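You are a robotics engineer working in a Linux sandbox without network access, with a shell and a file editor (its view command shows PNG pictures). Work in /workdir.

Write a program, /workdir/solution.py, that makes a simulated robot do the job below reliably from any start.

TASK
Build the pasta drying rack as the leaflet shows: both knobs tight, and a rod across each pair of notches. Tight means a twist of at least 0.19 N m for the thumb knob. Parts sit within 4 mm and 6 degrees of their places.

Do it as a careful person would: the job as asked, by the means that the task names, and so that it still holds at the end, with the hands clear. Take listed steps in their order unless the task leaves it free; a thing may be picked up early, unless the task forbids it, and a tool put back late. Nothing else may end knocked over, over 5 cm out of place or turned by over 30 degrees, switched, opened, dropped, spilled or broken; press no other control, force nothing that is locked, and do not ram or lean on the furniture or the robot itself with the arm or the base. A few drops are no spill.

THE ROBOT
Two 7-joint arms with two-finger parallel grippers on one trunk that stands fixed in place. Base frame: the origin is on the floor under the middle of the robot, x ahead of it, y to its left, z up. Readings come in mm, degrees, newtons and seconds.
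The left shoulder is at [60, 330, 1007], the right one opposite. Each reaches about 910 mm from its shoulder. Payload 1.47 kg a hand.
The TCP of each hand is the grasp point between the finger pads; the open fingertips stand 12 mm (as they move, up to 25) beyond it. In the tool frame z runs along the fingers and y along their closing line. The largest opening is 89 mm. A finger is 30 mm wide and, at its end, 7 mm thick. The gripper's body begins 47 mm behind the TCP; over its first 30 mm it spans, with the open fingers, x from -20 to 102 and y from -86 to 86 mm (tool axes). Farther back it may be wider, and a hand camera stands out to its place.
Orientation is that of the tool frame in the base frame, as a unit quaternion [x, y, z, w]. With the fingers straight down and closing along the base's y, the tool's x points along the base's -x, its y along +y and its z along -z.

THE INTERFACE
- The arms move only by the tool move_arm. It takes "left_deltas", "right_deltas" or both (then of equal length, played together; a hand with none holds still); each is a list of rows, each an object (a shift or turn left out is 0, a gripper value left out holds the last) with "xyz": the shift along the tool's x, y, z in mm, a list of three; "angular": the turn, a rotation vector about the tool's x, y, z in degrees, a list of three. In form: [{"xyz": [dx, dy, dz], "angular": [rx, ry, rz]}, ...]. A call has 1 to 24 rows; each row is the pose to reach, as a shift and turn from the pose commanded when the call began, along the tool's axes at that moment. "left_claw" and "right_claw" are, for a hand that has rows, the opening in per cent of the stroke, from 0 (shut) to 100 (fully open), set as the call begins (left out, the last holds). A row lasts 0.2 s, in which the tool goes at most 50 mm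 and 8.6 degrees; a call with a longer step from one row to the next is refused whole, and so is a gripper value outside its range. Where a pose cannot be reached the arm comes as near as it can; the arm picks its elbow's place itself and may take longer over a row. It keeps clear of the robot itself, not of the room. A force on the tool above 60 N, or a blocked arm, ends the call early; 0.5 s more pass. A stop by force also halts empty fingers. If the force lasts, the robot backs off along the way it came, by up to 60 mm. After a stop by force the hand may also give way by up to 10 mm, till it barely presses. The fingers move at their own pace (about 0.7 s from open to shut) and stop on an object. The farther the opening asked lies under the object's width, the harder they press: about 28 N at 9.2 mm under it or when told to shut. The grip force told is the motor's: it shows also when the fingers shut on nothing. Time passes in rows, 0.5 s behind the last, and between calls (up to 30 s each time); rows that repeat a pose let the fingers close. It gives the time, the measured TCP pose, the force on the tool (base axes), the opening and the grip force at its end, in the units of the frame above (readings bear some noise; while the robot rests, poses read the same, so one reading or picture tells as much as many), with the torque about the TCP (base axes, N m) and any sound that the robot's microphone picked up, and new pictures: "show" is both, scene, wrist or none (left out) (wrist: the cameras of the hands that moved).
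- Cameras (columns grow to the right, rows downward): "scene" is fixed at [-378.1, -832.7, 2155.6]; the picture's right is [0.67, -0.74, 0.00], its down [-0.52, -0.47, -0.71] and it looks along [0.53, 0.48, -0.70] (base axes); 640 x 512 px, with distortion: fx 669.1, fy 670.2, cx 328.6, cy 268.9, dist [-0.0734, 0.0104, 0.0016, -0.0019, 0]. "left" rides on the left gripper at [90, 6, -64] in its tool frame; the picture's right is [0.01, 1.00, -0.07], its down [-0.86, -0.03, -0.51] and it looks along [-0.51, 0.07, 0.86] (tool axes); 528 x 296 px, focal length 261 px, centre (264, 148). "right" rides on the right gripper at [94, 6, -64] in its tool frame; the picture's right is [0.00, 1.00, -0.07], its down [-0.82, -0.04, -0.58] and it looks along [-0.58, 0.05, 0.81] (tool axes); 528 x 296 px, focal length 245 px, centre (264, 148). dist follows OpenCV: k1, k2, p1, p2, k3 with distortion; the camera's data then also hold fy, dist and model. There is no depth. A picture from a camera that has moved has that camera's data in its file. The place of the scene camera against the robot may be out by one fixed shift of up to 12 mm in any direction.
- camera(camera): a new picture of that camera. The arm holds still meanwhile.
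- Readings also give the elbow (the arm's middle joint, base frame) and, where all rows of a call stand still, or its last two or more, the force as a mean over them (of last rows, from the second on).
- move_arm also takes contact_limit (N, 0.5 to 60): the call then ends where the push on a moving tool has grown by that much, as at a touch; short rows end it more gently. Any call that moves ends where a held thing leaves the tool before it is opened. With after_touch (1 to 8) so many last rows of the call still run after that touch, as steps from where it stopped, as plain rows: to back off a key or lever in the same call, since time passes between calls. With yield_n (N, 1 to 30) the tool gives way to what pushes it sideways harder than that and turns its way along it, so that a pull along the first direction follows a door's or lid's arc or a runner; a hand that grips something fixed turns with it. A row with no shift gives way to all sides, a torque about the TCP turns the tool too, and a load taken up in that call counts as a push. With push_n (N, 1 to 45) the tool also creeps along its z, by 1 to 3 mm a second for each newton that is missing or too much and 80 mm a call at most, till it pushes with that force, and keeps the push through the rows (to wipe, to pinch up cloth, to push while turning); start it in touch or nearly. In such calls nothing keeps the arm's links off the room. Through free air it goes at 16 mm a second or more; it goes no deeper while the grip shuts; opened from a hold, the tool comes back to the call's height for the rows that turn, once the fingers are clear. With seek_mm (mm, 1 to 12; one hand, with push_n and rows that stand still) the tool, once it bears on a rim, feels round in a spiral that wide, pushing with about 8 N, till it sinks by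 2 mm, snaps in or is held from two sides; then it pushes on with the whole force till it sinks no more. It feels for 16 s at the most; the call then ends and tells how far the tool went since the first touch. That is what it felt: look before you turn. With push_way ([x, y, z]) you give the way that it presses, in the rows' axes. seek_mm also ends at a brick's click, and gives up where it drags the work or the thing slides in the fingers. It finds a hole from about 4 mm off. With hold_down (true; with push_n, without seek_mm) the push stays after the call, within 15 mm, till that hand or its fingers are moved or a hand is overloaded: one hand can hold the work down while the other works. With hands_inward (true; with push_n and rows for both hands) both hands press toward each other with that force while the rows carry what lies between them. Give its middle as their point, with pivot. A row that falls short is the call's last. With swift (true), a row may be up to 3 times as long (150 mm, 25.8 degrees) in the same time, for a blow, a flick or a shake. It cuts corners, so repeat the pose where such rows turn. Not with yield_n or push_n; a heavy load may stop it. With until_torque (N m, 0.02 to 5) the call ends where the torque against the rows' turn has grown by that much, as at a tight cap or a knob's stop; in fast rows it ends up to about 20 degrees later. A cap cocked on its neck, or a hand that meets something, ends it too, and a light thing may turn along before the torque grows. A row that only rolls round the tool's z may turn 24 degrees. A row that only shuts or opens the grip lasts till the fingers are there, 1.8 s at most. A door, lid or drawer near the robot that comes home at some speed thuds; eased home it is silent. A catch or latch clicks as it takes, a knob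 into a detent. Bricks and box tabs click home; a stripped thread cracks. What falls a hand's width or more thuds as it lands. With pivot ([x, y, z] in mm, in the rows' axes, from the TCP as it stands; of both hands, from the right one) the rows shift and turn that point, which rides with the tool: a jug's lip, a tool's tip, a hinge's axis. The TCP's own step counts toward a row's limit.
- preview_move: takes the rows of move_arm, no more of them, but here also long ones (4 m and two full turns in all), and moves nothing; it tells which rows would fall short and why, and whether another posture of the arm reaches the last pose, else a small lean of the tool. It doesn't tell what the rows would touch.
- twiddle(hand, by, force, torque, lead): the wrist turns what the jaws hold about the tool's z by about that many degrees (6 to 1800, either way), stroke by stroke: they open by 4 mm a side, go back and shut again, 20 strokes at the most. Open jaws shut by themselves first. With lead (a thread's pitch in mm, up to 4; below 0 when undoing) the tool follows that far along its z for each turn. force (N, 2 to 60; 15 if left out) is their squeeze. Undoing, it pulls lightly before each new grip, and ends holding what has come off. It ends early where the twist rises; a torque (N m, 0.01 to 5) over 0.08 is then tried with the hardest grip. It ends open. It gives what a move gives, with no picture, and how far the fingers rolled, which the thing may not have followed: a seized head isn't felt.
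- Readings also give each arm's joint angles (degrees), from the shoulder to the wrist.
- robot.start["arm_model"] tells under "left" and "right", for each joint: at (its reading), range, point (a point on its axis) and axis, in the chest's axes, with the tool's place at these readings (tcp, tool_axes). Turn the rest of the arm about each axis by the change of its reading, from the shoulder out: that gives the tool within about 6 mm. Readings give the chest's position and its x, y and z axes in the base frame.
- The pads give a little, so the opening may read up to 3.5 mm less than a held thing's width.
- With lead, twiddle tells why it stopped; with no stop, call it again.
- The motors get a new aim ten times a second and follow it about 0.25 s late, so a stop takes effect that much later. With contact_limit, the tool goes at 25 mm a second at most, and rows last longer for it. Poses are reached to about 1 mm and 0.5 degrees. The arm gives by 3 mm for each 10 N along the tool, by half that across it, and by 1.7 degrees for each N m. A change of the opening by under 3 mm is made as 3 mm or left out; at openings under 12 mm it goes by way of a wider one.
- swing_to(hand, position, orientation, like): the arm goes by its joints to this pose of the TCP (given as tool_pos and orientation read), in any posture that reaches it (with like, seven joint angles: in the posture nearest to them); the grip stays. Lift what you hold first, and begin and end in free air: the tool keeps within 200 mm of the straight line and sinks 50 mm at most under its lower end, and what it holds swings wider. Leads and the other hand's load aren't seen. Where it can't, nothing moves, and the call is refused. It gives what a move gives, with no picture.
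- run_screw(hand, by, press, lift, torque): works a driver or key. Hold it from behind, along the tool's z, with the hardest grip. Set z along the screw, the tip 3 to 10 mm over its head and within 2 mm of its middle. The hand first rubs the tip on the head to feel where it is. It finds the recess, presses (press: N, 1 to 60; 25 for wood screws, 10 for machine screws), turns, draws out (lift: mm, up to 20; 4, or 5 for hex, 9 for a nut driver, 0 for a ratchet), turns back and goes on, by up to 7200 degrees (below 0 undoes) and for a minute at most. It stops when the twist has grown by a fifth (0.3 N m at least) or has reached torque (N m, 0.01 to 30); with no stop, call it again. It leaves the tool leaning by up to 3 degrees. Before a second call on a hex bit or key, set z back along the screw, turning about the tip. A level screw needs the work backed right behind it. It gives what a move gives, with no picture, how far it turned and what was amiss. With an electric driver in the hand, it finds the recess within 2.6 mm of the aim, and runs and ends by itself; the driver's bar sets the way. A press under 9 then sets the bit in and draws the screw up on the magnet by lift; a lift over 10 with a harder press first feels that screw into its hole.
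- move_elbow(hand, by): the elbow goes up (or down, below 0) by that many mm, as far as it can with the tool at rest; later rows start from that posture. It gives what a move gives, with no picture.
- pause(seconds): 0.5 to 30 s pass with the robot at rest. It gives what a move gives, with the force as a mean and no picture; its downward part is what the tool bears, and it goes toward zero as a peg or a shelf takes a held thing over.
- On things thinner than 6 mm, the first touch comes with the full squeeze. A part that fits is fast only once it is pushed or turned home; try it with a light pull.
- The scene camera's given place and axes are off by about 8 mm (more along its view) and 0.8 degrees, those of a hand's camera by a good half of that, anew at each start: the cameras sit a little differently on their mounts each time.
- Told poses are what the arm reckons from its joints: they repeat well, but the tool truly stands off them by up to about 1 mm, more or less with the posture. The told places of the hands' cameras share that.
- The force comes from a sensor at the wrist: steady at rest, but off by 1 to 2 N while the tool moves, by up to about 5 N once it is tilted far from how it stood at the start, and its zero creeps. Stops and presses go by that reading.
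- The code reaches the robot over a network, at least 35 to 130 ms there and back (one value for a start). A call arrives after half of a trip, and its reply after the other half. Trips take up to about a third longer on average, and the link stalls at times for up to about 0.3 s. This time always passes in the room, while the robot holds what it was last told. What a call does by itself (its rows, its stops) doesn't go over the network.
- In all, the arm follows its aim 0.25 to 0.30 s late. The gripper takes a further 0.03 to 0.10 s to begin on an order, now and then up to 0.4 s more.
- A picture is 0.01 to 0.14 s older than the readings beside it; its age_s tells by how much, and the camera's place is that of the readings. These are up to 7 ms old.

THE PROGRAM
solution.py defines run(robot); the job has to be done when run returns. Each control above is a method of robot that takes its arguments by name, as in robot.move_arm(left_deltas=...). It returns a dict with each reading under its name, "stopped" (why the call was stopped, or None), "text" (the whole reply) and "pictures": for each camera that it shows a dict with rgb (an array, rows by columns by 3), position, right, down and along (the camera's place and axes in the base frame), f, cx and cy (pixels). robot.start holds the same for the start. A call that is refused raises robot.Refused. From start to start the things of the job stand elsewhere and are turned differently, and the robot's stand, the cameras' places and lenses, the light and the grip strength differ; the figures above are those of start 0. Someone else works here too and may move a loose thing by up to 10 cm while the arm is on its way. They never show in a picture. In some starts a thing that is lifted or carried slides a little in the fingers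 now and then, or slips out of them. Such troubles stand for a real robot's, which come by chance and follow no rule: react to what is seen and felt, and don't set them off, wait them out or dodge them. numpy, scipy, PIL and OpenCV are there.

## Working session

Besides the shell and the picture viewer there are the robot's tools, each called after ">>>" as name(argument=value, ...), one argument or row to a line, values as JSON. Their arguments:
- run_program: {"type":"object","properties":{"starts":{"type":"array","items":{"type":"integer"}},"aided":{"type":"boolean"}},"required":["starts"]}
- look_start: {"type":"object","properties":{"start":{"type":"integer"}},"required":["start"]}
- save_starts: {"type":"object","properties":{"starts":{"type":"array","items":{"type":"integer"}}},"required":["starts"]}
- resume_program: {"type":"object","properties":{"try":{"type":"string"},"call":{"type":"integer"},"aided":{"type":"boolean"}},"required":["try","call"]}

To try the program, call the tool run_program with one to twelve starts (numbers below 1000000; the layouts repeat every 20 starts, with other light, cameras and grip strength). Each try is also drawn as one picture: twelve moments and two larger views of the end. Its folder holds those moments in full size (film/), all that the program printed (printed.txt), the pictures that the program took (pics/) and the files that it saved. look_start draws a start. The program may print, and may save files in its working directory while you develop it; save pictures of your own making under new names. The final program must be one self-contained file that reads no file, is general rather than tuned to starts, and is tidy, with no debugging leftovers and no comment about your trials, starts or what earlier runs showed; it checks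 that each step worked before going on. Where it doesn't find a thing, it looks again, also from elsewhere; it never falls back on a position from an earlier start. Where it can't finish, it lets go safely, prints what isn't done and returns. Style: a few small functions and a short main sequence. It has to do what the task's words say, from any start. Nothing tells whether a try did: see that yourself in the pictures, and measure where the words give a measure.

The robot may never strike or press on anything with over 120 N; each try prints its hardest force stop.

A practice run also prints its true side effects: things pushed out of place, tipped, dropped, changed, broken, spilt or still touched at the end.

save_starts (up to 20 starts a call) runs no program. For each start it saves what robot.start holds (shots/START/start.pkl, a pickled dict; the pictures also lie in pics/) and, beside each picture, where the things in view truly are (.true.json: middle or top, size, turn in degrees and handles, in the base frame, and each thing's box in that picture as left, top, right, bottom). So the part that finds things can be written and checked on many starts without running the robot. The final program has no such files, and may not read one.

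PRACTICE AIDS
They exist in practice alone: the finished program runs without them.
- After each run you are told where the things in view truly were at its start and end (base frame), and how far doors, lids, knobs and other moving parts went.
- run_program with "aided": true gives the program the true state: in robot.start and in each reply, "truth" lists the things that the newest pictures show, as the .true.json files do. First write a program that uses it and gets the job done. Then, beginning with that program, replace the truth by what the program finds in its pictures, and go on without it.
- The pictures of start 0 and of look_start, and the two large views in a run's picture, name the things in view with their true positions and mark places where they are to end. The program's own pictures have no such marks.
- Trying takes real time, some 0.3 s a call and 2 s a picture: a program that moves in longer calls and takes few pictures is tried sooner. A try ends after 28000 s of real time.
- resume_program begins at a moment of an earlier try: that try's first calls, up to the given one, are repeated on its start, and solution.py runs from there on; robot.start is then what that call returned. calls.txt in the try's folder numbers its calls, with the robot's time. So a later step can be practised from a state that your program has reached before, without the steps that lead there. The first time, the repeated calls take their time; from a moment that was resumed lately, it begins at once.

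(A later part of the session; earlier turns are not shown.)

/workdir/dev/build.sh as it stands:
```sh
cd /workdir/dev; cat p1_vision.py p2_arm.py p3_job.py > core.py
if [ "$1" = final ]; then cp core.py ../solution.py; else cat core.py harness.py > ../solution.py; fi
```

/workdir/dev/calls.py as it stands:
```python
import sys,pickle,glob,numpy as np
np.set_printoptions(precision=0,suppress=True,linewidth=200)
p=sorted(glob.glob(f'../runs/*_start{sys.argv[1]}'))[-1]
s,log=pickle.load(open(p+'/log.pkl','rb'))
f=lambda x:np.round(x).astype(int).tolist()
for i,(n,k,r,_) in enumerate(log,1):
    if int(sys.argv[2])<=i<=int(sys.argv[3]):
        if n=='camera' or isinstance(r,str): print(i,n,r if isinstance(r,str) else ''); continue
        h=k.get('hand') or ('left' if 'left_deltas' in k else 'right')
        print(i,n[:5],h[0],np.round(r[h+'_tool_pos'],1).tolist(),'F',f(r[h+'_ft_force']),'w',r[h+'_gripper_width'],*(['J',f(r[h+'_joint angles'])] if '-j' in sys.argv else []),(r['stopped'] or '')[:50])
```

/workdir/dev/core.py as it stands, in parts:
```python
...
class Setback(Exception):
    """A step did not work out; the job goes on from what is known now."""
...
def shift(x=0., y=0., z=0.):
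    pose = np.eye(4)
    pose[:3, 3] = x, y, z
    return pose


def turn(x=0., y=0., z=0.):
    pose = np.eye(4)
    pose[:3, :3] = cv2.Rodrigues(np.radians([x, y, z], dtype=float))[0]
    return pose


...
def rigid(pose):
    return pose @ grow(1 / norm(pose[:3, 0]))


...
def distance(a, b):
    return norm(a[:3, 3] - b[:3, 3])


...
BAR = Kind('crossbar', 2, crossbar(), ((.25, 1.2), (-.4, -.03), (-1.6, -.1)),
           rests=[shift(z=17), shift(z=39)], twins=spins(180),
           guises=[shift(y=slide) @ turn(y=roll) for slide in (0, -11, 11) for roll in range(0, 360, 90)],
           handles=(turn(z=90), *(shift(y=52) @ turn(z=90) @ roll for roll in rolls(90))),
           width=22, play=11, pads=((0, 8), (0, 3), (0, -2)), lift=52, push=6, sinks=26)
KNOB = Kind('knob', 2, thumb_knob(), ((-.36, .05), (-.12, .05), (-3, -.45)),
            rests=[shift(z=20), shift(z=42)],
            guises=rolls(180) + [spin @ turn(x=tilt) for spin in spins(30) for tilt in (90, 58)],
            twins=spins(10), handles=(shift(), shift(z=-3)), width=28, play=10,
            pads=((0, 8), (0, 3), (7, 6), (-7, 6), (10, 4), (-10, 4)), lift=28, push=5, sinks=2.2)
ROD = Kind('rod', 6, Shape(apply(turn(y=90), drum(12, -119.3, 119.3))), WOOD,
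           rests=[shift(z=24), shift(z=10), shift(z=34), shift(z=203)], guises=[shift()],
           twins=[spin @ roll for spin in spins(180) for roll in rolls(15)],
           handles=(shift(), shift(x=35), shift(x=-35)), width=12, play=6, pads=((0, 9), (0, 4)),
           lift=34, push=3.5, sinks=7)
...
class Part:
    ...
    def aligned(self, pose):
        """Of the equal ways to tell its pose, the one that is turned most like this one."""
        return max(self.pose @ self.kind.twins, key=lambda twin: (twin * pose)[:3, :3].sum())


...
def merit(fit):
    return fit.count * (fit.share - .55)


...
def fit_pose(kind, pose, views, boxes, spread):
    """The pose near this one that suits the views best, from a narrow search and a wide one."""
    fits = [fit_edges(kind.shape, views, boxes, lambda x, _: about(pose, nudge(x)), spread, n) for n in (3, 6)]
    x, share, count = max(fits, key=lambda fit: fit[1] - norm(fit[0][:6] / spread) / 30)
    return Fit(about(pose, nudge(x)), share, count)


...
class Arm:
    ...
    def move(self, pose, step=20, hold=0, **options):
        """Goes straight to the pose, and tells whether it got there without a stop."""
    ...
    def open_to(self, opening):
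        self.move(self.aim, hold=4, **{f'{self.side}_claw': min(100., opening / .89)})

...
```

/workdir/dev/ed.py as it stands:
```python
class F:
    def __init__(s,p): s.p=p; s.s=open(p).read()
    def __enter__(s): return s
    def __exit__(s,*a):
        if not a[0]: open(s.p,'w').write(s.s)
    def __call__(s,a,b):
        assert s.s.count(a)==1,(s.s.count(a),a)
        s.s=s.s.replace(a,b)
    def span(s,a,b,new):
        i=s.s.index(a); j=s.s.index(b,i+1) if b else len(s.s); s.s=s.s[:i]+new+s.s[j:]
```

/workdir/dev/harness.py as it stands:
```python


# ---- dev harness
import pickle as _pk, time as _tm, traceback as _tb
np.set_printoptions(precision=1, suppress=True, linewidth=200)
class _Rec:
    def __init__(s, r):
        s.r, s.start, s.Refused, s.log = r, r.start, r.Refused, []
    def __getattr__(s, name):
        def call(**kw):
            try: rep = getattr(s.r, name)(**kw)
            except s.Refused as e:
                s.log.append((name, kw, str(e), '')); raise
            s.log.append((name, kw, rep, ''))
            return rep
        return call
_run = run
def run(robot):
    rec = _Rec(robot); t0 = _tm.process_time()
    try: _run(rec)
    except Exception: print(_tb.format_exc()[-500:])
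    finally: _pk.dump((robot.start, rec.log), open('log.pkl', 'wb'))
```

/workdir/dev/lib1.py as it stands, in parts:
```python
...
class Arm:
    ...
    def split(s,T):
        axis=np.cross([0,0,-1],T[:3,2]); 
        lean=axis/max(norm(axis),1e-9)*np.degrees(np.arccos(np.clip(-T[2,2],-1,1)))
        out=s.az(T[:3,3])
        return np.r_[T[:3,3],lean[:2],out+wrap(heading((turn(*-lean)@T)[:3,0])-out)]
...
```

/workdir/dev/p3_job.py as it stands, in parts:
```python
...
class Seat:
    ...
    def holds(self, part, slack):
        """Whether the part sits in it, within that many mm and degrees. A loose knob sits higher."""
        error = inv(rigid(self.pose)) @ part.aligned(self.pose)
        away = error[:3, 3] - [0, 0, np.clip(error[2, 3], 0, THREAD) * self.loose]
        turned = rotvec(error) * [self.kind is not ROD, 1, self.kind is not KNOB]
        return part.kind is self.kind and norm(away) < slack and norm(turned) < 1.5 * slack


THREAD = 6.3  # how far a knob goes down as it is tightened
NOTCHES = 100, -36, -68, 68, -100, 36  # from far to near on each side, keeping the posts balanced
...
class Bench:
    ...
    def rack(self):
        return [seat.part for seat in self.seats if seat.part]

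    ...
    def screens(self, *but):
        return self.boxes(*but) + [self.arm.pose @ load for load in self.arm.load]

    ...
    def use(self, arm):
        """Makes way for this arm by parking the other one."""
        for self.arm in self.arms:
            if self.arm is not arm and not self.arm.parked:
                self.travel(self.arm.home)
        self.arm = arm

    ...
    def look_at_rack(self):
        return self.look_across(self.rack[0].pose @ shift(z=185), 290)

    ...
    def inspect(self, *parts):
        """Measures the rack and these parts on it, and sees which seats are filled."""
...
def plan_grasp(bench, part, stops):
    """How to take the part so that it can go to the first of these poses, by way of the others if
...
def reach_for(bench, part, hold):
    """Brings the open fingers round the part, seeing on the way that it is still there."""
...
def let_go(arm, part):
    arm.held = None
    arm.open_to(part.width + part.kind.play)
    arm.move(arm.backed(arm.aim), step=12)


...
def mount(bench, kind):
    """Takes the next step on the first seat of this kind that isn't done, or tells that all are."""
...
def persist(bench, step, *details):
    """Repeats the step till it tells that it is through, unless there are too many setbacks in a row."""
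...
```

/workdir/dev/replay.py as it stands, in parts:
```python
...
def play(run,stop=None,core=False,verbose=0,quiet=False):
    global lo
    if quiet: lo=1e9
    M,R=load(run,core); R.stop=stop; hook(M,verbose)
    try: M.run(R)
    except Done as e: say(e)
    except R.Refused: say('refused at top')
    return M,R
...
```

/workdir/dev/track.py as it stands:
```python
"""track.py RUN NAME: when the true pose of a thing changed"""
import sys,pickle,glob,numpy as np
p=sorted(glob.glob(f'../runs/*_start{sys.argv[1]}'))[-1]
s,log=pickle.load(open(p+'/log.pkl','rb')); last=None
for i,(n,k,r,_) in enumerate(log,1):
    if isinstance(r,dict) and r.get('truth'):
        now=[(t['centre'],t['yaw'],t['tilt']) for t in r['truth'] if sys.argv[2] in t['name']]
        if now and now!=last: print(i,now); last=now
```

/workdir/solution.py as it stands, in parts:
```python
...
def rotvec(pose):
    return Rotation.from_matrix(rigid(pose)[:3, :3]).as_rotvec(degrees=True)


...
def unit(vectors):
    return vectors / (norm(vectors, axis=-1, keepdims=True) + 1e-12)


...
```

```bash
cd /workdir/dev && python calls.py 209 326 336 | cut -c1-150; awk '$1>=300 && $1<=365' /tmp/r209.txt | grep -v admit | tr '|' '\n' | cut -c1-120 | head -60; for s in 201 217 213 200 202; do echo $s $(python track.py $s post | grep -o ", [0-9]*)" | sort | uniq -c | tr -d '\n,)'); done
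```

```text
326 swing r [599.1, -244.7, 1061.9] F [1, 0, 0] w 12.4 
327 swing r [664.5, 108.4, 1030.9] F [2, 0, 0] w 12.4 
328 swing r [664.3, 107.8, 1001.8] F [1, 0, 0] w 12.4 
329 camera 
330 move_ r [664.8, 108.5, 1000.4] F [1, 0, 0] w 12.4 
331 move_ r [665.2, 109.3, 965.6] F [2, 0, 2] w 12.4 stopped in row 14 (right hand): the force on the t
332 move_ r [664.8, 108.2, 965.7] F [1, 0, 0] w 18.0 
333 move_ r [635.0, 89.4, 1025.9] F [2, 0, 0] w 18.0 
334 swing r [608.7, 68.8, 1076.8] F [1, 0, 0] w 18.0 
335 swing r [539.2, 29.7, 1134.9] F [1, 0, 0] w 18.0 
336 camera 
302 base 2v 0.86/278 d0.3 e[ 0.5 -1.2  0.5] y-57 t0 
 post 2v 0.97/259 d0.6 e[-0.4 -0.8  3. ] y-145 t0 
 post 2v 1.00/226 d0.2 e[-0.  -3.   1.7] y34 t0 
 cros 2v 0.90/827 d1.3 e[-0.6 -0.8  0.8] y-146 t0 
 cros 2v 0.92/743 d0.7 e[ 0.5 -0.8  0.8] y-146 t0 
 knob 2v 0.87/214 d0.3 e[ 0.4 -0.8 -0.2] y40 t0 
 knob 2v 0.88/216 d1.1 e[-0.9 -0.2  0.2] y124 t0
302 seat 1 post True [-0.1 -0.4  2. ] [ 0.  -0.1  1.1]
302 seat 2 post True [ 1.5 -2.4  0.7] [ 0.3  0.4 -1.8]
302 seat 3 crossbar True [ 0.  -0.2 -2. ] [-0.   0.8  0.5]
302 seat 4 crossbar True [-2.1  2.  -0.7] [0.1 0.5 0.1]
302 seat 5 knob True [-0.2  0.  -0.8] [-0.3  1.2  4.5]
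302 seat 6 knob True [-0.9  0.1 -0.5] [-0.9  1.4 -2.7]
310 base 2v 0.94/272 d1.6 e[0.9 0.3 0.5] y-57 t0 
 post 2v 0.98/255 d0.4 e[0.2 0.6 3. ] y-145 t0 
 post 2v 0.94/241 d1.7 e[ 0.6 -0.5  1.1] y34 t0 
 cros 2v 0.85/1007 d0.6 e[0.2 0.3 0.6] y-146 t0 
 cros 2v 0.86/948 d0.7 e[ 0.7 -0.2  0.7] y-146 t0 
 knob 2v 0.87/214 d0.8 e[ 0.6 -0.3 -0.3] y40 t0 
 knob 2v 0.86/219 d0.8 e[-0.2  0.7 -0.1] y124 t0
310 seat 1 post True [ 0.1 -0.7  2. ] [ 0.  -0.1  1.2]
310 seat 2 post True [ 0.7 -1.   0.1] [-0.   0.3  0.1]
310 seat 3 crossbar True [ 0.4 -0.2 -2.2] [0.2 0.6 0.5]
310 seat 4 crossbar True [-0.6  0.2 -0.2] [ 0.3  0.1 -0. ]
310 seat 5 knob True [-0.   0.  -0.8] [-0.4  0.7  4.3]
310 seat 6 knob True [-0.8  0.1 -0.5] [-1.1  1.2 -2.6]
316 rod 2v 0.79/366 d2.8 e[ 0.2 -0.4  0.1] y175 t90
316 pick rod right [ 600.2 -244.4  772.1] e[ 0.2 -0.4  0.1] y175 t90
319 rod 1v 0.96/144 d0.9 e[0.2 0.6 0.1] y175 t90
322 rod 2v 0.90/237 d1.9 e[0.4 1.2 1.2] y175 t90
329 base 1v 0.84/82 d1.0 e[-0.1  0.6  0.5] y-57 t0
329 post 1v 0.99/121 d0.2 e[-0.   0.7  3. ] y-145 t0
331 set_in rod right lean30 slip [-0.4 -0.  -0.9] 0.6 e[-0.3 -0.2  2.8] y33 t90 pecks [-0.7]
338 base 2v 0.97/269 d0.3 e[0.6 0.5 0.5] y-57 t0 
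 post 2v 0.88/282 d11.8 e[ 0.7 -0.2  2.2] y-147 t4 
 post 2v 0.69/239 d4.5 e[-2.9 -2.7  0.4] y33 t4 
 cros 2v 0.49/876 d1.0 e[-11.2  -7.1   1.5] y-147 t4 
 cros 2v 0.55/780 d2.1 e[-12.2  -9.7   1.9] y-147 t4 
 knob 2v 0.36/205 d0.6 e[-13.   -7.6  -0.3] y40 t4 
 knob 2v 0.41/207 d2.2 e[-14.4  -7.2  -2. ] y123 t4 
 rod 2v 0.68/248 d7.2 e[ -7.5 -10.7  12.7] y33 t90
338 seat 1 post True [ 0.4 11.1  2. ] [-3.9 -0.3 -0.8]
338 seat 2 post True [1.8 3.4 0.4] [-0.4  0.6  2. ]
338 seat 3 crossbar True [  0.2 -13.6  -2.2] [0.2 0.6 0.5]
338 seat 4 crossbar True [-1.8 -4.3 -0.5] [ 0.3  0.1 -0. ]
338 seat 5 knob True [-0.   0.  -0.8] [-0.4  0.7  4.3]
338 seat 6 knob True [-0.8  0.1 -0.5] [-1.1  1.2 -2.6]
338 seat 7 rod False [6.1 1.6 3.4] [ 0.1  0.2 -0.1]
347 base 2v 0.82/279 d1.4 e[ 0.4 -0.9  0.5] y-57 t0 
 post 2v 0.86/302 d1.3 e[-0.3 -0.8  2.1] y-147 t4 
 post 2v 0.92/236 d3.5 e[-1.8 -3.4  0.7] y33 t4 
 cros 2v 0.49/770 d0.9 e[-11.7  -8.6  -0.2] y-147 t4 
 cros 2v 0.50/660 d2.1 e[-12.7 -10.7   1.4] y-147 t4 
 knob 2v 0.43/204 d1.4 e[-13.9  -9.7  -0.7] y40 t4 
 knob 2v 0.44/206 d0.8 e[-14.   -9.5  -1. ] y123 t4
347 seat 1 post True [-0.7 11.8  1.9] [-4.3 -0.2 -0.3]
347 seat 2 post True [2.4 6.8 0.6] [-2.6  0.9 -0.8]
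347 seat 3 crossbar True [  1.2 -14.5  -2.1] [0.2 0.6 0.5]
347 seat 4 crossbar True [-2.4 -8.6 -0.7] [ 0.3  0.1 -0. ]
347 seat 5 knob True [-0.   0.  -0.8] [-0.4  0.7  4.3]
201 70 0 4 1
217 71 0 1 1
213 61 0 11 1
200 113 0 6 1 1 19
202 69 0 3 1
```

```bash
cd /workdir/dev && grep -n "twiddle" /tmp/r200.txt | wc -l; grep -v "^[0-9]* seat\|STOP move" /tmp/r200.txt | cut -c1-170 | awk 'NR<=75' | sed -n '12,75p' | cut -c1-150
```

```text
8
233 pick knob left [710.8 348.9 757.5] e[ 0.7 -0.2 -0.6] y105 t0
251 set_in knob left lean15 slip [ 0.6 -0.   0.9] -0.4 e[-0.3  0.1  0.6] y-24 t1 pecks [ 3.7 -0.2]
266 twiddle ['fingers rolled: 1090.0']
276 twiddle ['fingers rolled: 1090.0']
286 STOP twiddle the twist at the wrist rose to the torque asked for
286 twiddle ['fingers rolled: 401.0', 'stopped: the twist at the wrist rose to the torque asked for']
295 pick knob left [642.7 353.2 757.6] e[-0.3  0.4 -0.5] y165 t0
299 knob 1v 0.64/96 d0.7 e[-0.9  0.1 -0.2] y165 t0
315 set_in knob left lean31 slip [1.1 0.  0.7] -1.2 e[ 0.5 -0.8  2.5] y119 t2 pecks [4.9 0.7]
333 twiddle ['fingers rolled: 1050.0']
343 twiddle ['fingers rolled: 1050.0']
353 STOP twiddle the twist at the wrist rose to the torque asked for
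353 twiddle ['fingers rolled: 458.0', 'stopped: the twist at the wrist rose to the torque asked for']
376 rod 2v 0.91/366 d5.3 e[ 0.4  0.6 -0.8] y3 t90
376 pick rod right [ 753.4 -354.4  759.2] e[ 0.4  0.6 -0.8] y3 t90
385 REFUSED it found no way ther
394 set_in rod right lean15 slip [ 0.1  0.  -0.7] 0.3 e[-1.6  1.6  0.2] y2 t90 pecks [2.1]
405 rod 2v 0.92/368 d3.6 e[ 0.3 -0.3 -0.8] y-177 t90
405 pick rod right [ 635.3 -360.3  759.2] e[ 0.3 -0.3 -0.8] y-177 t90
420 set_in rod right lean0 slip [ 0.3  0.  -0.7] 0.3 e[-0.1  1.3  0.8] y-1 t90 pecks [1.1]
431 rod 2v 0.95/368 d3.6 e[-0.3 -0.4 -0.7] y-177 t90
431 pick rod right [ 595.7 -362.4  759.3] e[-0.3 -0.4 -0.7] y-177 t90
445 set_in rod right lean0 slip [ 0.2  0.  -0.5] -0.1 e[ 0.4  1.1 -0.6] y-2 t90 pecks [1.]
456 rod 2v 0.94/368 d4.8 e[ 0.7 -0.4 -0.8] y3 t90
456 pick rod right [ 713.7 -356.4  759.2] e[ 0.7 -0.4 -0.8] y3 t90
459 rod 1v 0.99/152 d7.6 e[ 0.3  7.1 -1.6] y3 t90
462 rod 2v 0.99/229 d9.3 e[ 0.2  8.9 -1.8] y3 t90
466 REFUSED it found no way ther
475 set_in rod right lean15 slip [-0.1  0.   0. ] 0.2 e[ 0.1  1.5 -1. ] y-14 t91 pecks [1.]
486 rod 2v 0.94/368 d5.4 e[-0.2 -0.1 -1.2] y-177 t90
486 pick rod right [ 555.8 -364.1  758.8] e[-0.2 -0.1 -1.2] y-177 t90
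500 set_in rod right lean0 slip [ 0.2 -0.  -0.9] -0.0 e[-0.4  0.8 -0.5] y0 t90 pecks [0.4]
511 rod 2v 0.93/366 d3.7 e[ 0.6 -0.2 -0.7] y-177 t90
511 pick rod right [ 675.6 -358.2  759.3] e[ 0.6 -0.2 -0.7] y-177 t90
526 set_in rod right lean15 slip [-0.5  0.  -1.2] 0.5 e[-0.1  0.5  0. ] y-2 t90 pecks [0.9]
544 pick rod right [733.4 -68.8 933.2] e[ 0.4  0.2 -0.8] y-1 t90
550 rod 2v 0.97/196 d6.2 e[ 0.2 -6.  -1.3] y-1 t90
556 set_in rod right lean15 slip [-0.3  0.  -0. ] 1.3 e[ 0.4 -0.7 -1.9] y-10 t91 pecks [-0.1]
569 base 2v 0.65/182 d0.6 e[ 0.8  0.2 -0.1] y-91 t0 | rod 2v 0.92/288 d3.2 e[ 1.4  0.8 -0.7] y-1 t90
573 pick rod right [733.8 -67.6 933. ] e[ 0.8  0.4 -1. ] y-1 t90
585 set_in rod right lean15 slip [-0.6  0.  -0.4] 0.7 e[ 0.2  0.2 -1.5] y-6 t91 pecks [-1.6]
598 rod 2v 0.90/299 d3.8 e[ 1.2  0.6 -1.2] y-1 t90
602 pick rod right [733.1 -66.8 933.2] e[ 0.1  0.2 -0.8] y-1 t90
608 rod 2v 0.95/193 d6.7 e[ 0.  -6.4 -1.7] y-1 t90
614 set_in rod right lean15 slip [-0.2 -0.   0.6] 1.0 e[ 0.   0.2 -2.5] y-7 t91 pecks [-0.4]
627 rod 2v 0.89/299 d3.4 e[ 1.   0.8 -1.5] y-1 t90
631 pick rod right [733.2 -67.7 933.1] e[ 0.2  0.3 -0.9] y-1 t90
637 rod 2v 0.97/195 d6.3 e[ 0.  -5.8 -1.6] y-1 t90
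643 set_in rod right lean15 slip [ 1.3 -0.   0.9] -2.8 e[ 0.3  0.3 -3.2] y-10 t91 pecks [-1.2]
657 rod 2v 0.89/300 d3.4 e[ 1.5  0.1 -1.3] y-1 t90
661 pick rod right [733.4 -68.3 933. ] e[ 0.4 -0.3 -1. ] y-1 t90
673 set_in rod right lean15 slip [ 0.7  0.  -0.1] -3.4 e[ 0.6  0.2 -2.1] y-7 t91 pecks [-0.9]
680 rod 2v 0.90/299 d3.5 e[ 1.5  0.  -1.1] y-1 t90
684 pick rod right [733.4 -67.7 932.8] e[ 0.4 -0.7 -1.2] y-1 t90
696 set_in rod right lean15 slip [-0.1 -0.  -0.3] 0.5 e[-0.4 -0.3 -1.3] y-8 t91 pecks [-1.2]
702 rod 2v 0.90/303 d3.7 e[ 1.5  0.7 -1.2] y-1 t90
706 pick rod right [733.6 -67.8 932.9] e[ 0.6  0.2 -1.1] y-1 t90
712 rod 2v 0.99/196 d6.4 e[ 0.4 -6.2 -1.6] y-1 t90
718 set_in rod right lean15 slip [ 0.5 -0.   0. ] -1.9 e[ 0.8 -0.5 -1.7] y-6 t91 pecks [-1.6]
732 rod 2v 0.90/300 d3.2 e[ 1.   0.2 -1.3] y-1 t90
736 pick rod right [733.2 -68.2 933. ] e[ 0.2 -0.2 -1. ] y-1 t90
742 rod 2v 0.99/196 d6.6 e[-0.2 -6.8 -1.4] y-1 t90
748 set_in rod right lean15 slip [-0.9 -0.   0. ] 0.7 e[ 0.4 -0.4 -1.6] y-5 t91 pecks [-0.6]
754 rod 2v 0.89/281 d3.3 e[ 1.5  0.3 -1. ] y-1 t90
```

```bash
cd /workdir/dev && mkdir -p rp && (ls ../runs | grep ^024 | xargs -P2 -I{} sh -c 'python replay.py {} -vv > rp/{}.txt 2>&1' &) ; python - <<'E'
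from ed import F
with F('p3_job.py') as r:
    r("NOTCHES = 100, -36, -68, 68, -100, 36  # from far to near on each side, keeping the posts balanced",
      "NOTCHES = -36, 100, -68, 68, -100, 36  # from far to near on each side, keeping the posts balanced\nSWAYS = 0, -4, 4  # how far the posts may have tipped in their sockets")
    r('''        """Where its part is let go of."""
        return self.pose @ shift(z=THREAD * (self.kind is KNOB))''','''        """Where its part is let go of: a knob atop its thread, a rod a little inward so as not to tip the posts."""
        return self.pose @ shift(0, -self.offset[1] / 100, THREAD * (self.kind is KNOB))''')
    r('''    @property
    def pose(self):
        """Where its part belongs.''','''    @property
    def ideal(self):
        """Its pose in a rack without any play."""
        if not self.bearers:
            return self.pose
        return np.mean([seat.ideal for seat in self.bearers], 0) @ shift(*self.offset)

    @property
    def pose(self):
        """Where its part belongs.''')
    r('''        for part in riders:
            part.pose = base.pose @ inv(before) @ part.pose
        return views if distance(base.pose, before) < 10 else self.look_at_rack()
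''','''        for part in riders:
            part.pose = base.pose @ inv(before) @ part.pose
        if distance(base.pose, before) > 10:
            views = self.look_at_rack()
        for part in riders:
            guesses = [base.pose @ turn(x=sway) @ inv(base.pose) @ part.pose for sway in SWAYS]
            fits = [fit_pose(part.kind, guess, views, self.screens(part), part.kind.spread) for guess in guesses]
            part.pose = guesses[np.argmax([merit(fit) - 4 * abs(sway) for fit, sway in zip(fits, SWAYS)])]
        return views
''')
    r('''def withdraw(bench):''','''def right_posts(bench):
    """Draws the posts upright by the last rod, if they have tipped. Tells whether they stand upright."""
    seat = bench.seats[-1]
    if not mount(bench, ROD):
        return False
    if all(abs((inv(bar.ideal) @ bar.part.pose)[1, 3]) < 3.5 for bar in seat.bearers):
        return True
    rod, plan = seat.part, plan_grasp(bench, seat.part, [seat.ideal])
    if plan:
        arm, hold, tool, _ = plan
        bench.use(arm)
        rod.pose = tool @ inv(hold)
        reach_for(bench, rod, hold)
        arm.open_to(0)
        arm.move(rigid(Part(ROD, seat.ideal).aligned(rod.pose) @ hold), step=2, contact_limit=8)
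        let_go(arm, rod)
    bench.inspect()
    raise Setback('the posts were not upright')


def withdraw(bench):''')
    r("for kind in (BAR, KNOB, ROD))\n","for kind in (BAR, KNOB, ROD)) and persist(bench, right_posts)\n")
E
sh build.sh
sleep 560
```

```text
(no output)
```

```bash
for i in $(seq 57); do pgrep -f "replay.py 024" >/dev/null || break; sleep 10; done; ls /workdir/dev/rp
```

```text
024_start200.txt
024_start201.txt
024_start202.txt
024_start203.txt
024_start207.txt
024_start209.txt
024_start212.txt
024_start213.txt
024_start215.txt
024_start217.txt
024_start218.txt
024_start219.txt
```

```bash
for i in $(seq 50); do pgrep -f "python replay.py 024_" >/dev/null || break; sleep 10; done; cd /workdir/dev; cat > seats.py <<'E'
import glob,re,sys,numpy as np,collections
np.set_printoptions(precision=1,suppress=True,linewidth=200)
S=collections.defaultdict(list); SH=collections.defaultdict(list)
for f in sorted(glob.glob(f'rp/{sys.argv[1]}*')):
    if '024_start209' in f: continue
    t=open(f).read(); picks=collections.Counter(re.findall(r'pick (\w+)',t))
    print(f[12:-4],list(picks.values()),'notinplace',t.count('rack not in'),'pecks>2:',[m[0]+str(len(m[1].split())) for m in re.findall(r'set_in (\w).*pecks \[(.*)\]',t) if len(m[1].split())>2],t.strip().split('\n')[-1][:30])
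    for k,a,b in re.findall(r'seat \d+ (\w+) \w+ \[(.*)\] \[(.*)\]',t): S[k].append([float(x) for x in (a+' '+b).split()])
    for k,a,n in re.findall(r'(\w+) 2v (\d\.\d\d)/(\d+)',t): SH[k].append(float(a))
for k,v in S.items():
    v=abs(np.array(v)); print(k,len(v),'p95',np.percentile(v,95,axis=0),'max',v.max(0),'norm',np.percentile(np.linalg.norm(v[:,:3],axis=1),[90,97,100]))
for k,v in SH.items(): print(k,(np.percentile(v,[0,1,5,50])*100).round())
E
python seats.py 024
```

```text
200 [3, 2, 2, 21] notinplace 0 pecks>2: ['r3'] 955 >> The rack is built.
201 [2, 2, 2, 6] notinplace 0 pecks>2: [] 521 >> The rack is built.
202 [2, 3, 2, 6] notinplace 0 pecks>2: [] 548 >> The rack is built.
203 [2, 2, 2, 6] notinplace 0 pecks>2: [] 508 >> The rack is built.
207 [2, 2, 2, 6] notinplace 0 pecks>2: [] 529 >> The rack is built.
212 [2, 2, 2, 6] notinplace 0 pecks>2: [] 498 >> The rack is built.
213 [2, 2, 2, 6] notinplace 0 pecks>2: [] 489 >> The rack is built.
215 [2, 2, 2, 6] notinplace 0 pecks>2: [] 518 >> The rack is built.
217 [2, 2, 2, 6] notinplace 0 pecks>2: [] 470 >> The rack is built.
218 [2, 2, 2, 6] notinplace 0 pecks>2: [] 518 >> The rack is built.
219 [2, 2, 2, 6] notinplace 0 pecks>2: [] 529 >> The rack is built.
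post 369 p95 [1.1 1.3 3.9 0.5 0.4 1.8] max [2.  2.2 4.2 1.2 1.1 3. ] norm [3.4 4.2 4.4]
crossbar 322 p95 [0.7 1.  2.6 0.9 0.7 0.8] max [2.2 2.2 4.  1.5 1.  4.8] norm [2.4 3.  4. ]
knob 261 p95 [0.8 1.  5.5 4.  3.3 4.5] max [1.1 1.4 7.1 4.4 4.2 5. ] norm [3.8 6.2 7.2]
rod 323 p95 [1.6 1.5 2.7 1.  0.9 0.3] max [2.8 2.1 3.3 1.4 1.4 0.8] norm [2.6 3.3 4.5]
post [79. 81. 84. 93.]
base [65. 67. 70. 90.]
cros [68. 69. 72. 82.]
knob [62. 65. 74. 84.]
rod [65. 74. 79. 90.]
```

```bash
cd /workdir/dev; grep "seat.*False" rp/024* | grep -v 209 | cut -c13- | awk 'NR<=5 || NR>15'; grep -h "seat.*post" rp/024* | awk '{print}' | sort -k7,7n | head -2; grep -A3 "set_in cross" rp/024_start202.txt | tr '|' '\n' | cut -c1-130 | head -14
```

```text
200.txt:540 seat 10 rod False [ 0.4  1.7 -3.3] [-0.1  1.1  0.1]
200.txt:569 seat 10 rod False [-0.2  1.8 -2.8] [-0.   0.9 -0.1]
200.txt:598 seat 10 rod False [-1.1  1.5 -2.8] [-0.   0.8  0. ]
200.txt:627 seat 10 rod False [-0.3  1.5 -2.9] [-0.   0.8 -0. ]
200.txt:657 seat 10 rod False [ 0.2  1.8 -3.1] [-0.   0.9  0.2]
409 seat 2 post True [-0.1 -1.7 -3.1] [0.1 0.1 0.6]
494 seat 1 post True [-0.6 -1.7 -0.3] [ 0.1 -0.1  0.2]
205 set_in crossbar left lean0 slip [-0.4 -0.  -0. ] 0.5 e[ 0.3 -0.2 -0.2] y170 t0 pecks [-0.3]
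211 base 2v 0.93/294 d0.2 e[ 1.   0.3 -0.1] y-100 t0 
 post 2v 0.89/317 d0.6 e[ 0.3  0.1 -0.1] y-100 t0 
 post 2v 0.90/482 d0.3 e[ 0.4  0.5 -0.5] y80 t0 
 cros 2v 0.87/959 d0.4 e[ 0.8 -0.   0.6] y170 t0
211 seat 1 post True [-0.8 -0.1 -0.4] [ 0.3 -0.   0. ]
211 seat 2 post True [-0.2  0.4 -0.8] [-0.1 -0.   0.3]
--
227 set_in crossbar left lean15 slip [-0.  -0.  -0.2] -0.2 e[0.4 0.  0.1] y170 t0 pecks [0.4]
233 base 2v 0.93/279 d0.4 e[ 1.1 -0.  -0.1] y-100 t0 
 post 2v 0.88/318 d0.5 e[ 0.8 -0.2  0.2] y-100 t0 
 post 2v 0.87/315 d1.0 e[ 0.2  0.4 -1.4] y80 t0 
 cros 2v 0.86/962 d0.4 e[ 1.  -0.1  0.3] y170 t0 
 cros 2v 0.85/961 d0.5 e[ 0.9 -0.   0.3] y170 t0
```

```bash
cd /workdir/dev; python - <<'E'
import glob,re
for f in sorted(glob.glob('rp/024*')):
    t=open(f).read(); out=[]
    for m in re.finditer(r'STOP move_arm[^\n]*\n((?:.*\n){1,14})',t):
        z=re.findall(r'seat [56] knob \w+ \[(.*)\] \[',m[1]); out.append([x.split()[2] for x in z[:2]])
    print(f[12:15],out,[sum(map(float,re.findall(r'rolled: ([\d.]+)',s))) for s in t.split('set_in knob')[1:]])
from ed import F
with F('p3_job.py') as r:
    r.span('''        """Whether the part sits in it, within''','''        turned = rotvec(error)''','''        """Whether the part sits in it. Only a rod can be a little off, lengthwise; a loose knob sits higher."""
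        error = inv(rigid(self.pose)) @ part.aligned(self.pose)
        away = error[:3, 3] - [0, 0, np.clip(error[2, 3], 0, THREAD) * self.loose]
        away /= 1 if self.kind is ROD else 1.5, 1.5, 2
''')
E
sh build.sh; cat > tip.py <<'E'

# ---- drop injection
_let_go = let_go; _n = []
def let_go(arm, part):
    if part.kind is ROD and arm.held and arm.aim[2, 3] > 880:
        _n.append(1); k = int(arm.robot.start['pictures']['left']['rgb'].sum()) % 3
        if len(_n) == (2, 4, 6)[k]:
            way = unit(np.r_[(part.pose - _bench[0].rack[0].pose)[:2, 3], 0]); print('TIP', len(_n))
            arm.move(shift(*way * 14 - [0, 0, .075 * abs(NOTCHES[len(_n) - 1])]) @ arm.aim, step=2, contact_limit=6)
    return _let_go(arm, part)
_explore = explore; _bench = []
def explore(b): _bench.append(b); return _explore(b)
E
cat tip.py >> ../solution.py
```

```text
200 [[], ['0.2'], ['0.3', '-0.1']] [2581.0, 2558.0]
201 [['-1.', '-1.2'], ['-1.1', '-0.7']] [2223.0, 2237.0]
202 [['-0.3', '-0.5'], ['-0.7', '-1.']] [2518.0, 2503.0]
203 [['-0.3'], ['-0.3', '-0.9']] [2223.0, 2231.0]
207 [['-0.7'], ['-1.2', '0.2']] [2030.0, 2027.0]
209 [['-0.4'], ['-0.8', '-0.5']] [1760.0, 1763.0]
212 [['-1.2'], ['-0.8', '-0.5']] [1771.0, 1749.0]
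213 [['-0.2', '-0.3'], ['-0.3', '-1.3']] [2568.0, 2553.0]
215 [['0.4', '0.4'], ['0.1', '0.5']] [2499.0, 2529.0]
217 [['-1.'], ['-1.2', '-0.4']] [2070.0, 2055.0]
218 [['-0.8', '-1.'], ['-1.2', '-0.5']] [2575.0, 2596.0]
219 [['-0.3'], ['-0.3', '-0.6']] [1969.0, 1969.0]
```

>>> run_program(
  starts=[209,220,221,224],
  aided=true,
)

```text
start 209: the program ran to its end; ended at 1181 s after 537 calls; force stops 0; side effects: none; picture: runs/025_start209/film.png
truly, at the start (base frame, mm): green marble base middle [584.0, 55.0, 763.0], turned -57.0 degrees; rack post middle [683.0, 423.0, 862.0], turned 84.0 degrees; notched crossbar middle [483.0, 371.0, 768.0], turned -96.0 degrees; rack post middle [669.0, 298.0, 862.0], turned -96.0 degrees; notched crossbar middle [543.0, 364.0, 768.0], turned -96.0 degrees; drying rod middle [444.0, -232.0, 772.0], turned -5.0 degrees; drying rod middle [483.0, -235.0, 772.0], turned -5.0 degrees; drying rod middle [521.0, -238.0, 772.0], turned -5.0 degrees; drying rod middle [560.0, -241.0, 772.0], turned -5.0 degrees; drying rod middle [600.0, -244.0, 772.0], turned 175.0 degrees; drying rod middle [639.0, -248.0, 772.0], turned 175.0 degrees; thumb knob middle [708.0, 250.0, 767.0], turned 103.0 degrees; thumb knob middle [554.0, 221.0, 760.0], turned 77.0 degrees; blue drying mat middle [587.0, 359.0, 761.0], turned -96.0 degrees; purple drying mat middle [541.0, -240.0, 759.0], turned -95.0 degrees
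truly, at the end (base frame, mm): green marble base middle [584.0, 55.0, 763.0], turned -57.0 degrees; rack post middle [532.0, 133.0, 864.0], turned 33.0 degrees; notched crossbar middle [532.0, 133.0, 947.0], turned -147.0 degrees; rack post middle [635.0, -24.0, 864.0], turned -147.0 degrees; notched crossbar middle [635.0, -24.0, 947.0], turned -147.0 degrees; drying rod middle [497.0, -2.0, 952.0], turned 33.0 degrees; drying rod middle [524.0, 16.0, 952.0], turned -147.0 degrees; drying rod middle [553.0, 34.0, 952.0], turned -147.0 degrees; drying rod middle [615.0, 75.0, 952.0], turned 33.0 degrees; drying rod middle [670.0, 112.0, 952.0], turned 34.0 degrees; drying rod middle [643.0, 94.0, 952.0], turned 33.0 degrees; thumb knob middle [635.0, -24.0, 969.0], turned 121.0 degrees; thumb knob middle [532.0, 133.0, 969.0], turned 17.0 degrees
TIP 2
Setback: the posts were not upright.
The rack is built.

start 220: the program ran to its end; ended at 2245 s after 1178 calls; force stops 0; side effects: pasta rod is still touched; picture: runs/025_start220/film.png
truly, at the start (base frame, mm): green marble base middle [663.0, -67.0, 750.0], turned -91.0 degrees; rack post middle [679.0, 317.0, 847.0], turned -89.0 degrees; notched crossbar middle [497.0, 232.0, 755.0], turned -86.0 degrees; rack post middle [688.0, 195.0, 847.0], turned -86.0 degrees; notched crossbar middle [556.0, 236.0, 755.0], turned -86.0 degrees; drying rod middle [556.0, -364.0, 760.0], turned -177.0 degrees; drying rod middle [595.0, -362.0, 760.0], turned -177.0 degrees; drying rod middle [635.0, -360.0, 760.0], turned -177.0 degrees; drying rod middle [675.0, -358.0, 760.0], turned -177.0 degrees; drying rod middle [713.0, -357.0, 760.0], turned 3.0 degrees; drying rod middle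 [753.0, -355.0, 760.0], turned 3.0 degrees; thumb knob middle [711.0, 348.0, 754.0], turned 105.0 degrees; thumb knob middle [643.0, 353.0, 754.0], turned 165.0 degrees; blue drying mat middle [598.0, 240.0, 748.0], turned -86.0 degrees
truly, at the end (base frame, mm): green marble base middle [664.0, -67.0, 750.0], turned -91.0 degrees; rack post middle [665.0, 25.0, 849.0], turned -91.0 degrees; notched crossbar middle [665.0, 26.0, 929.0], turned -3.0 degrees; rack post middle [661.0, -158.0, 849.0], turned -1.0 degrees; notched crossbar middle [661.0, -158.0, 929.0], turned 178.0 degrees; drying rod middle [561.0, -71.0, 934.0], turned 179.0 degrees; drying rod middle [594.0, -65.0, 934.0], turned -1.0 degrees; drying rod middle [627.0, -64.0, 934.0], turned -1.0 degrees; drying rod middle [699.0, -67.0, 934.0], turned -1.0 degrees; drying rod middle [672.0, -65.0, 1111.0], turned 141.0 degrees; drying rod middle [764.0, -68.0, 935.0], turned -1.0 degrees; thumb knob middle [665.0, 25.0, 951.0], turned -109.0 degrees; thumb knob middle [661.0, -158.0, 951.0], turned 59.0 degrees; pasta rack leaflet middle [920.0, -92.0, 866.0], turned -90.0 degrees
TIP 2
Setback: the posts were not upright.
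Setback: there is no rod that can be taken.
Setback: a rod slipped out.
Setback: a rod is no longer where it was.
Setback: the rack is no longer where it was.
Setback: a rod is no longer where it was.
Setback: a rod does not go in.
Setback: there is no rod that can be taken.
Setback: the place of a rod is out of reach.
Setback: the place of a rod is out of reach.
Setback: the place of a rod is out of reach.
Setback: the place of a rod is out of reach.
Setback: the place of a rod is out of reach.
Setback: the place of a rod is out of reach.
Setback: the place of a rod is out of reach.
Setback: the place of a rod is out of reach.
Setback: the place of a rod is out of reach.
Setback: the place of a rod is out of reach.
Setback: the place of a rod is out of reach.
Setback: the place of a rod is out of reach.
Setback: the place of a rod is out of reach.
Not done: the hands are not clear.
Not done: rod, rod.

start 221: the program ran to its end; ended at 2442 s after 1262 calls; force stops 0; side effects: pasta rod was dropped, not set down; picture: runs/025_start221/film.png
truly, at the start (base frame, mm): green marble base middle [574.0, 107.0, 762.0], turned -33.0 degrees; rack post middle [680.0, 495.0, 864.0], turned 84.0 degrees; notched crossbar middle [479.0, 431.0, 767.0], turned -93.0 degrees; rack post middle [673.0, 367.0, 864.0], turned -93.0 degrees; notched crossbar middle [540.0, 427.0, 767.0], turned -93.0 degrees; drying rod middle [467.0, -222.0, 771.0], turned 165.0 degrees; drying rod middle [505.0, -233.0, 771.0], turned 165.0 degrees; drying rod middle [542.0, -243.0, 771.0], turned -15.0 degrees; drying rod middle [581.0, -253.0, 771.0], turned -15.0 degrees; drying rod middle [620.0, -264.0, 771.0], turned -15.0 degrees; drying rod middle [658.0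, -275.0, 771.0], turned -15.0 degrees; thumb knob middle [660.0, 297.0, 766.0], turned -71.0 degrees; thumb knob middle [612.0, 319.0, 766.0], turned 30.0 degrees; purple drying mat middle [562.0, -248.0, 758.0], turned -105.0 degrees; blue drying mat middle [585.0, 425.0, 760.0], turned -93.0 degrees
truly, at the end (base frame, mm): green marble base middle [574.0, 107.0, 762.0], turned -33.0 degrees; rack post middle [498.0, 166.0, 866.0], turned 57.0 degrees; notched crossbar middle [501.0, 171.0, 951.0], turned -125.0 degrees; rack post middle [658.0, 60.0, 866.0], turned -123.0 degrees; notched crossbar middle [662.0, 65.0, 951.0], turned -124.0 degrees; drying rod middle [557.0, 88.0, 959.0], turned 57.0 degrees; drying rod middle [643.0, 205.0, 753.0], turned -123.0 degrees; drying rod middle [540.0, 60.0, 962.0], turned 57.0 degrees; drying rod middle [643.0, 206.0, 948.0], turned -123.0 degrees; drying rod middle [506.0, 10.0, 753.0], turned -123.0 degrees; drying rod middle [624.0, 177.0, 951.0], turned 57.0 degrees; thumb knob middle [663.0, 66.0, 973.0], turned 164.0 degrees; thumb knob middle [502.0, 173.0, 973.0], turned -5.0 degrees
TIP 6
Setback: the rack is no longer where it was.
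Setback: there is no rod that can be taken.
Setback: a rod is no longer where it was.
Setback: a rod is no longer where it was.
Setback: the left arm finds no clear way.
Setback: the left arm finds no clear way.
Setback: a rod did not come up.
Setback: a rod did not come up.
Setback: the fingers do not get round a rod.
Setback: a rod did not come up.
Setback: the rack is no longer where it was.
Setback: there is no rod that can be taken.
Setback: there is no rod that can be taken.
Setback: a rod did not come up.
Setback: a rod did not come up.
Setback: a rod does not go in.
Not done: rod, rod, rod, rod, rod, rod.

start 224: the program ran to its end; ended at 1184 s after 530 calls; force stops 0; side effects: none; picture: runs/025_start224/film.png
truly, at the start (base frame, mm): green marble base middle [410.0, 37.0, 753.0], turned 165.0 degrees; rack post middle [547.0, 420.0, 846.0], turned 85.0 degrees; notched crossbar middle [317.0, 458.0, 750.0], turned -97.0 degrees; rack post middle [537.0, 303.0, 846.0], turned -95.0 degrees; notched crossbar middle [418.0, 362.0, 758.0], turned -95.0 degrees; drying rod middle [319.0, -241.0, 763.0], turned 8.0 degrees; drying rod middle [358.0, -235.0, 763.0], turned 8.0 degrees; drying rod middle [399.0, -229.0, 763.0], turned -172.0 degrees; drying rod middle [438.0, -223.0, 763.0], turned -172.0 degrees; drying rod middle [477.0, -218.0, 763.0], turned -172.0 degrees; drying rod middle [517.0, -212.0, 763.0], turned -172.0 degrees; thumb knob middle [578.0, 216.0, 750.0], turned -147.0 degrees; thumb knob middle [366.0, 255.0, 757.0], turned -67.0 degrees; purple drying mat middle [418.0, -226.0, 750.0], turned -82.0 degrees; pasta rack leaflet middle [713.0, -11.0, 877.0], turned -94.0 degrees; blue drying mat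 middle [459.0, 359.0, 751.0], turned -95.0 degrees
truly, at the end (base frame, mm): green marble base middle [410.0, 37.0, 753.0], turned 165.0 degrees; rack post middle [325.0, 60.0, 848.0], turned 75.0 degrees; notched crossbar middle [325.0, 60.0, 925.0], turned 75.0 degrees; rack post middle [494.0, 14.0, 848.0], turned -105.0 degrees; notched crossbar middle [494.0, 14.0, 925.0], turned 74.0 degrees; drying rod middle [419.0, 71.0, 930.0], turned 75.0 degrees; drying rod middle [384.0, -57.0, 930.0], turned 75.0 degrees; drying rod middle [393.0, -27.0, 930.0], turned -105.0 degrees; drying rod middle [401.0, 3.0, 930.0], turned -105.0 degrees; drying rod middle [438.0, 130.0, 930.0], turned -105.0 degrees; drying rod middle [428.0, 100.0, 930.0], turned -105.0 degrees; thumb knob middle [494.0, 14.0, 946.0], turned -117.0 degrees; thumb knob middle [325.0, 60.0, 946.0], turned -102.0 degrees; blue drying mat middle [459.0, 359.0, 751.0], turned -95.0 degrees
TIP 6
Setback: the posts were not upright.
The rack is built.
```

```bash
cd /workdir/dev && sh build.sh; (python replay.py 025_start220 360 620 -vv > rp/025_start220.txt 2>&1) & (python replay.py 025_start221 480 600 -vv > rp/025_start221.txt 2>&1); wait; grep -A16 "TIP" rp/025_start221.txt | grep -v admit | tr '|' '\n' | cut -c1-100 | head -32; echo; grep -B14 "not upright" rp/025_start220.txt | grep -v admit | tr '|' '\n' | cut -c1-100
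```

```text
520 >> TIP 6
528 base 2v 0.94/177 d0.2 e[-1.4  0.6  0.5] y-33 t0 
 post 2v 0.83/166 d10.6 e[-1.  -0.3 -0.3] y-123 t4 
 post 2v 0.99/136 d10.9 e[-2.1 -0.2  0.7] y57 t4 
 cros 2v 0.89/604 d1.0 e[-0.7 -0.  -0.3] y-124 t4 
 cros 2v 0.86/584 d0.7 e[-0.8  0.5 -0.4] y-125 t4 
 knob 2v 0.83/202 d0.8 e[-1.3  0.3 -0.7] y-5 t4 
 knob 2v 0.87/199 d0.9 e[-1.3  0.3 -0.9] y164 t4 
 rod 2v 0.93/300 d1.9 e[-0.7 -0.3 -1. ] y57 t90 
 rod 2v 0.92/263 d2.1 e[ 0.2  0.4 -1. ] y-123 t90 
 rod 2v 0.94/270 d2.0 e[-0.4  0.2  0.3] y-124 t90 
 rod 2v 0.92/290 d1.2 e[-0.   0.5 -1.4] y56 t90 
 rod 2v 0.92/239 d2.9 e[-0.6 -0.3 -0.2] y-123 t90 
 rod 2v 0.96/276 d0.7 e[-0.4  0.2 -0.5] y57 t90
528 seat 1 post True [ 1.  10.5 -1.2] [-3.5  0.4 -2.1]
528 seat 2 post True [-0.1 10.3 -0.2] [-4.  -0.2  0.7]
528 seat 3 crossbar True [-0.8  1.1  0.1] [-4.3  1.1 -0.3]
528 seat 4 crossbar True [ 0.8  1.2 -0.9] [-4.5  0.5 -1.6]
528 seat 5 knob True [-0.9 -0.  -0.7] [-3.2 -1.1  3.9]
528 seat 6 knob True [-0.   0.1 -0.9] [-3.2  1.3  4.6]
528 seat 7 rod True [-1.7 -0.2 -1. ] [-4.2  0.   0.2]
528 seat 8 rod False [ 3.8 -0.1 -0.8] [-3.8  0.4  0.1]
528 seat 9 rod True [-2.   0.7 -0.3] [-4.   0.   0.2]
528 seat 10 rod True [ 1.  -0.2 -0.8] [-3.9  0.3  0.1]
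528 seat 11 rod True [-2.2  0.4 -0.4] [-4.  -0.1  0.2]
528 seat 12 rod True [ 0.   0.5 -0.5] [-3.9  0.5  0.2]
536 base 2v 0.96/179 d1.3 e[-0.9 -0.6  0.5] y-33 t0 
 post 2v 0.94/105 d1.6 e[-0.2 -0.7 -0.2] y-123 t4 
 post 2v 0.97/115 d1.6 e[-0.6 -0.5  0.7] y57 t4 
 cros 2v 0.76/725 d0.6 e[ 0.1 -0.7  0.1] y-124 t4 
 cros 2v 0.79/696 d1.2 e[ 0.1 -0.3  0.6] y-125 t4 
 knob 2v 0.84/210 d1.1 e[-0.3 -0.5  0.1] y-5 t4 
```

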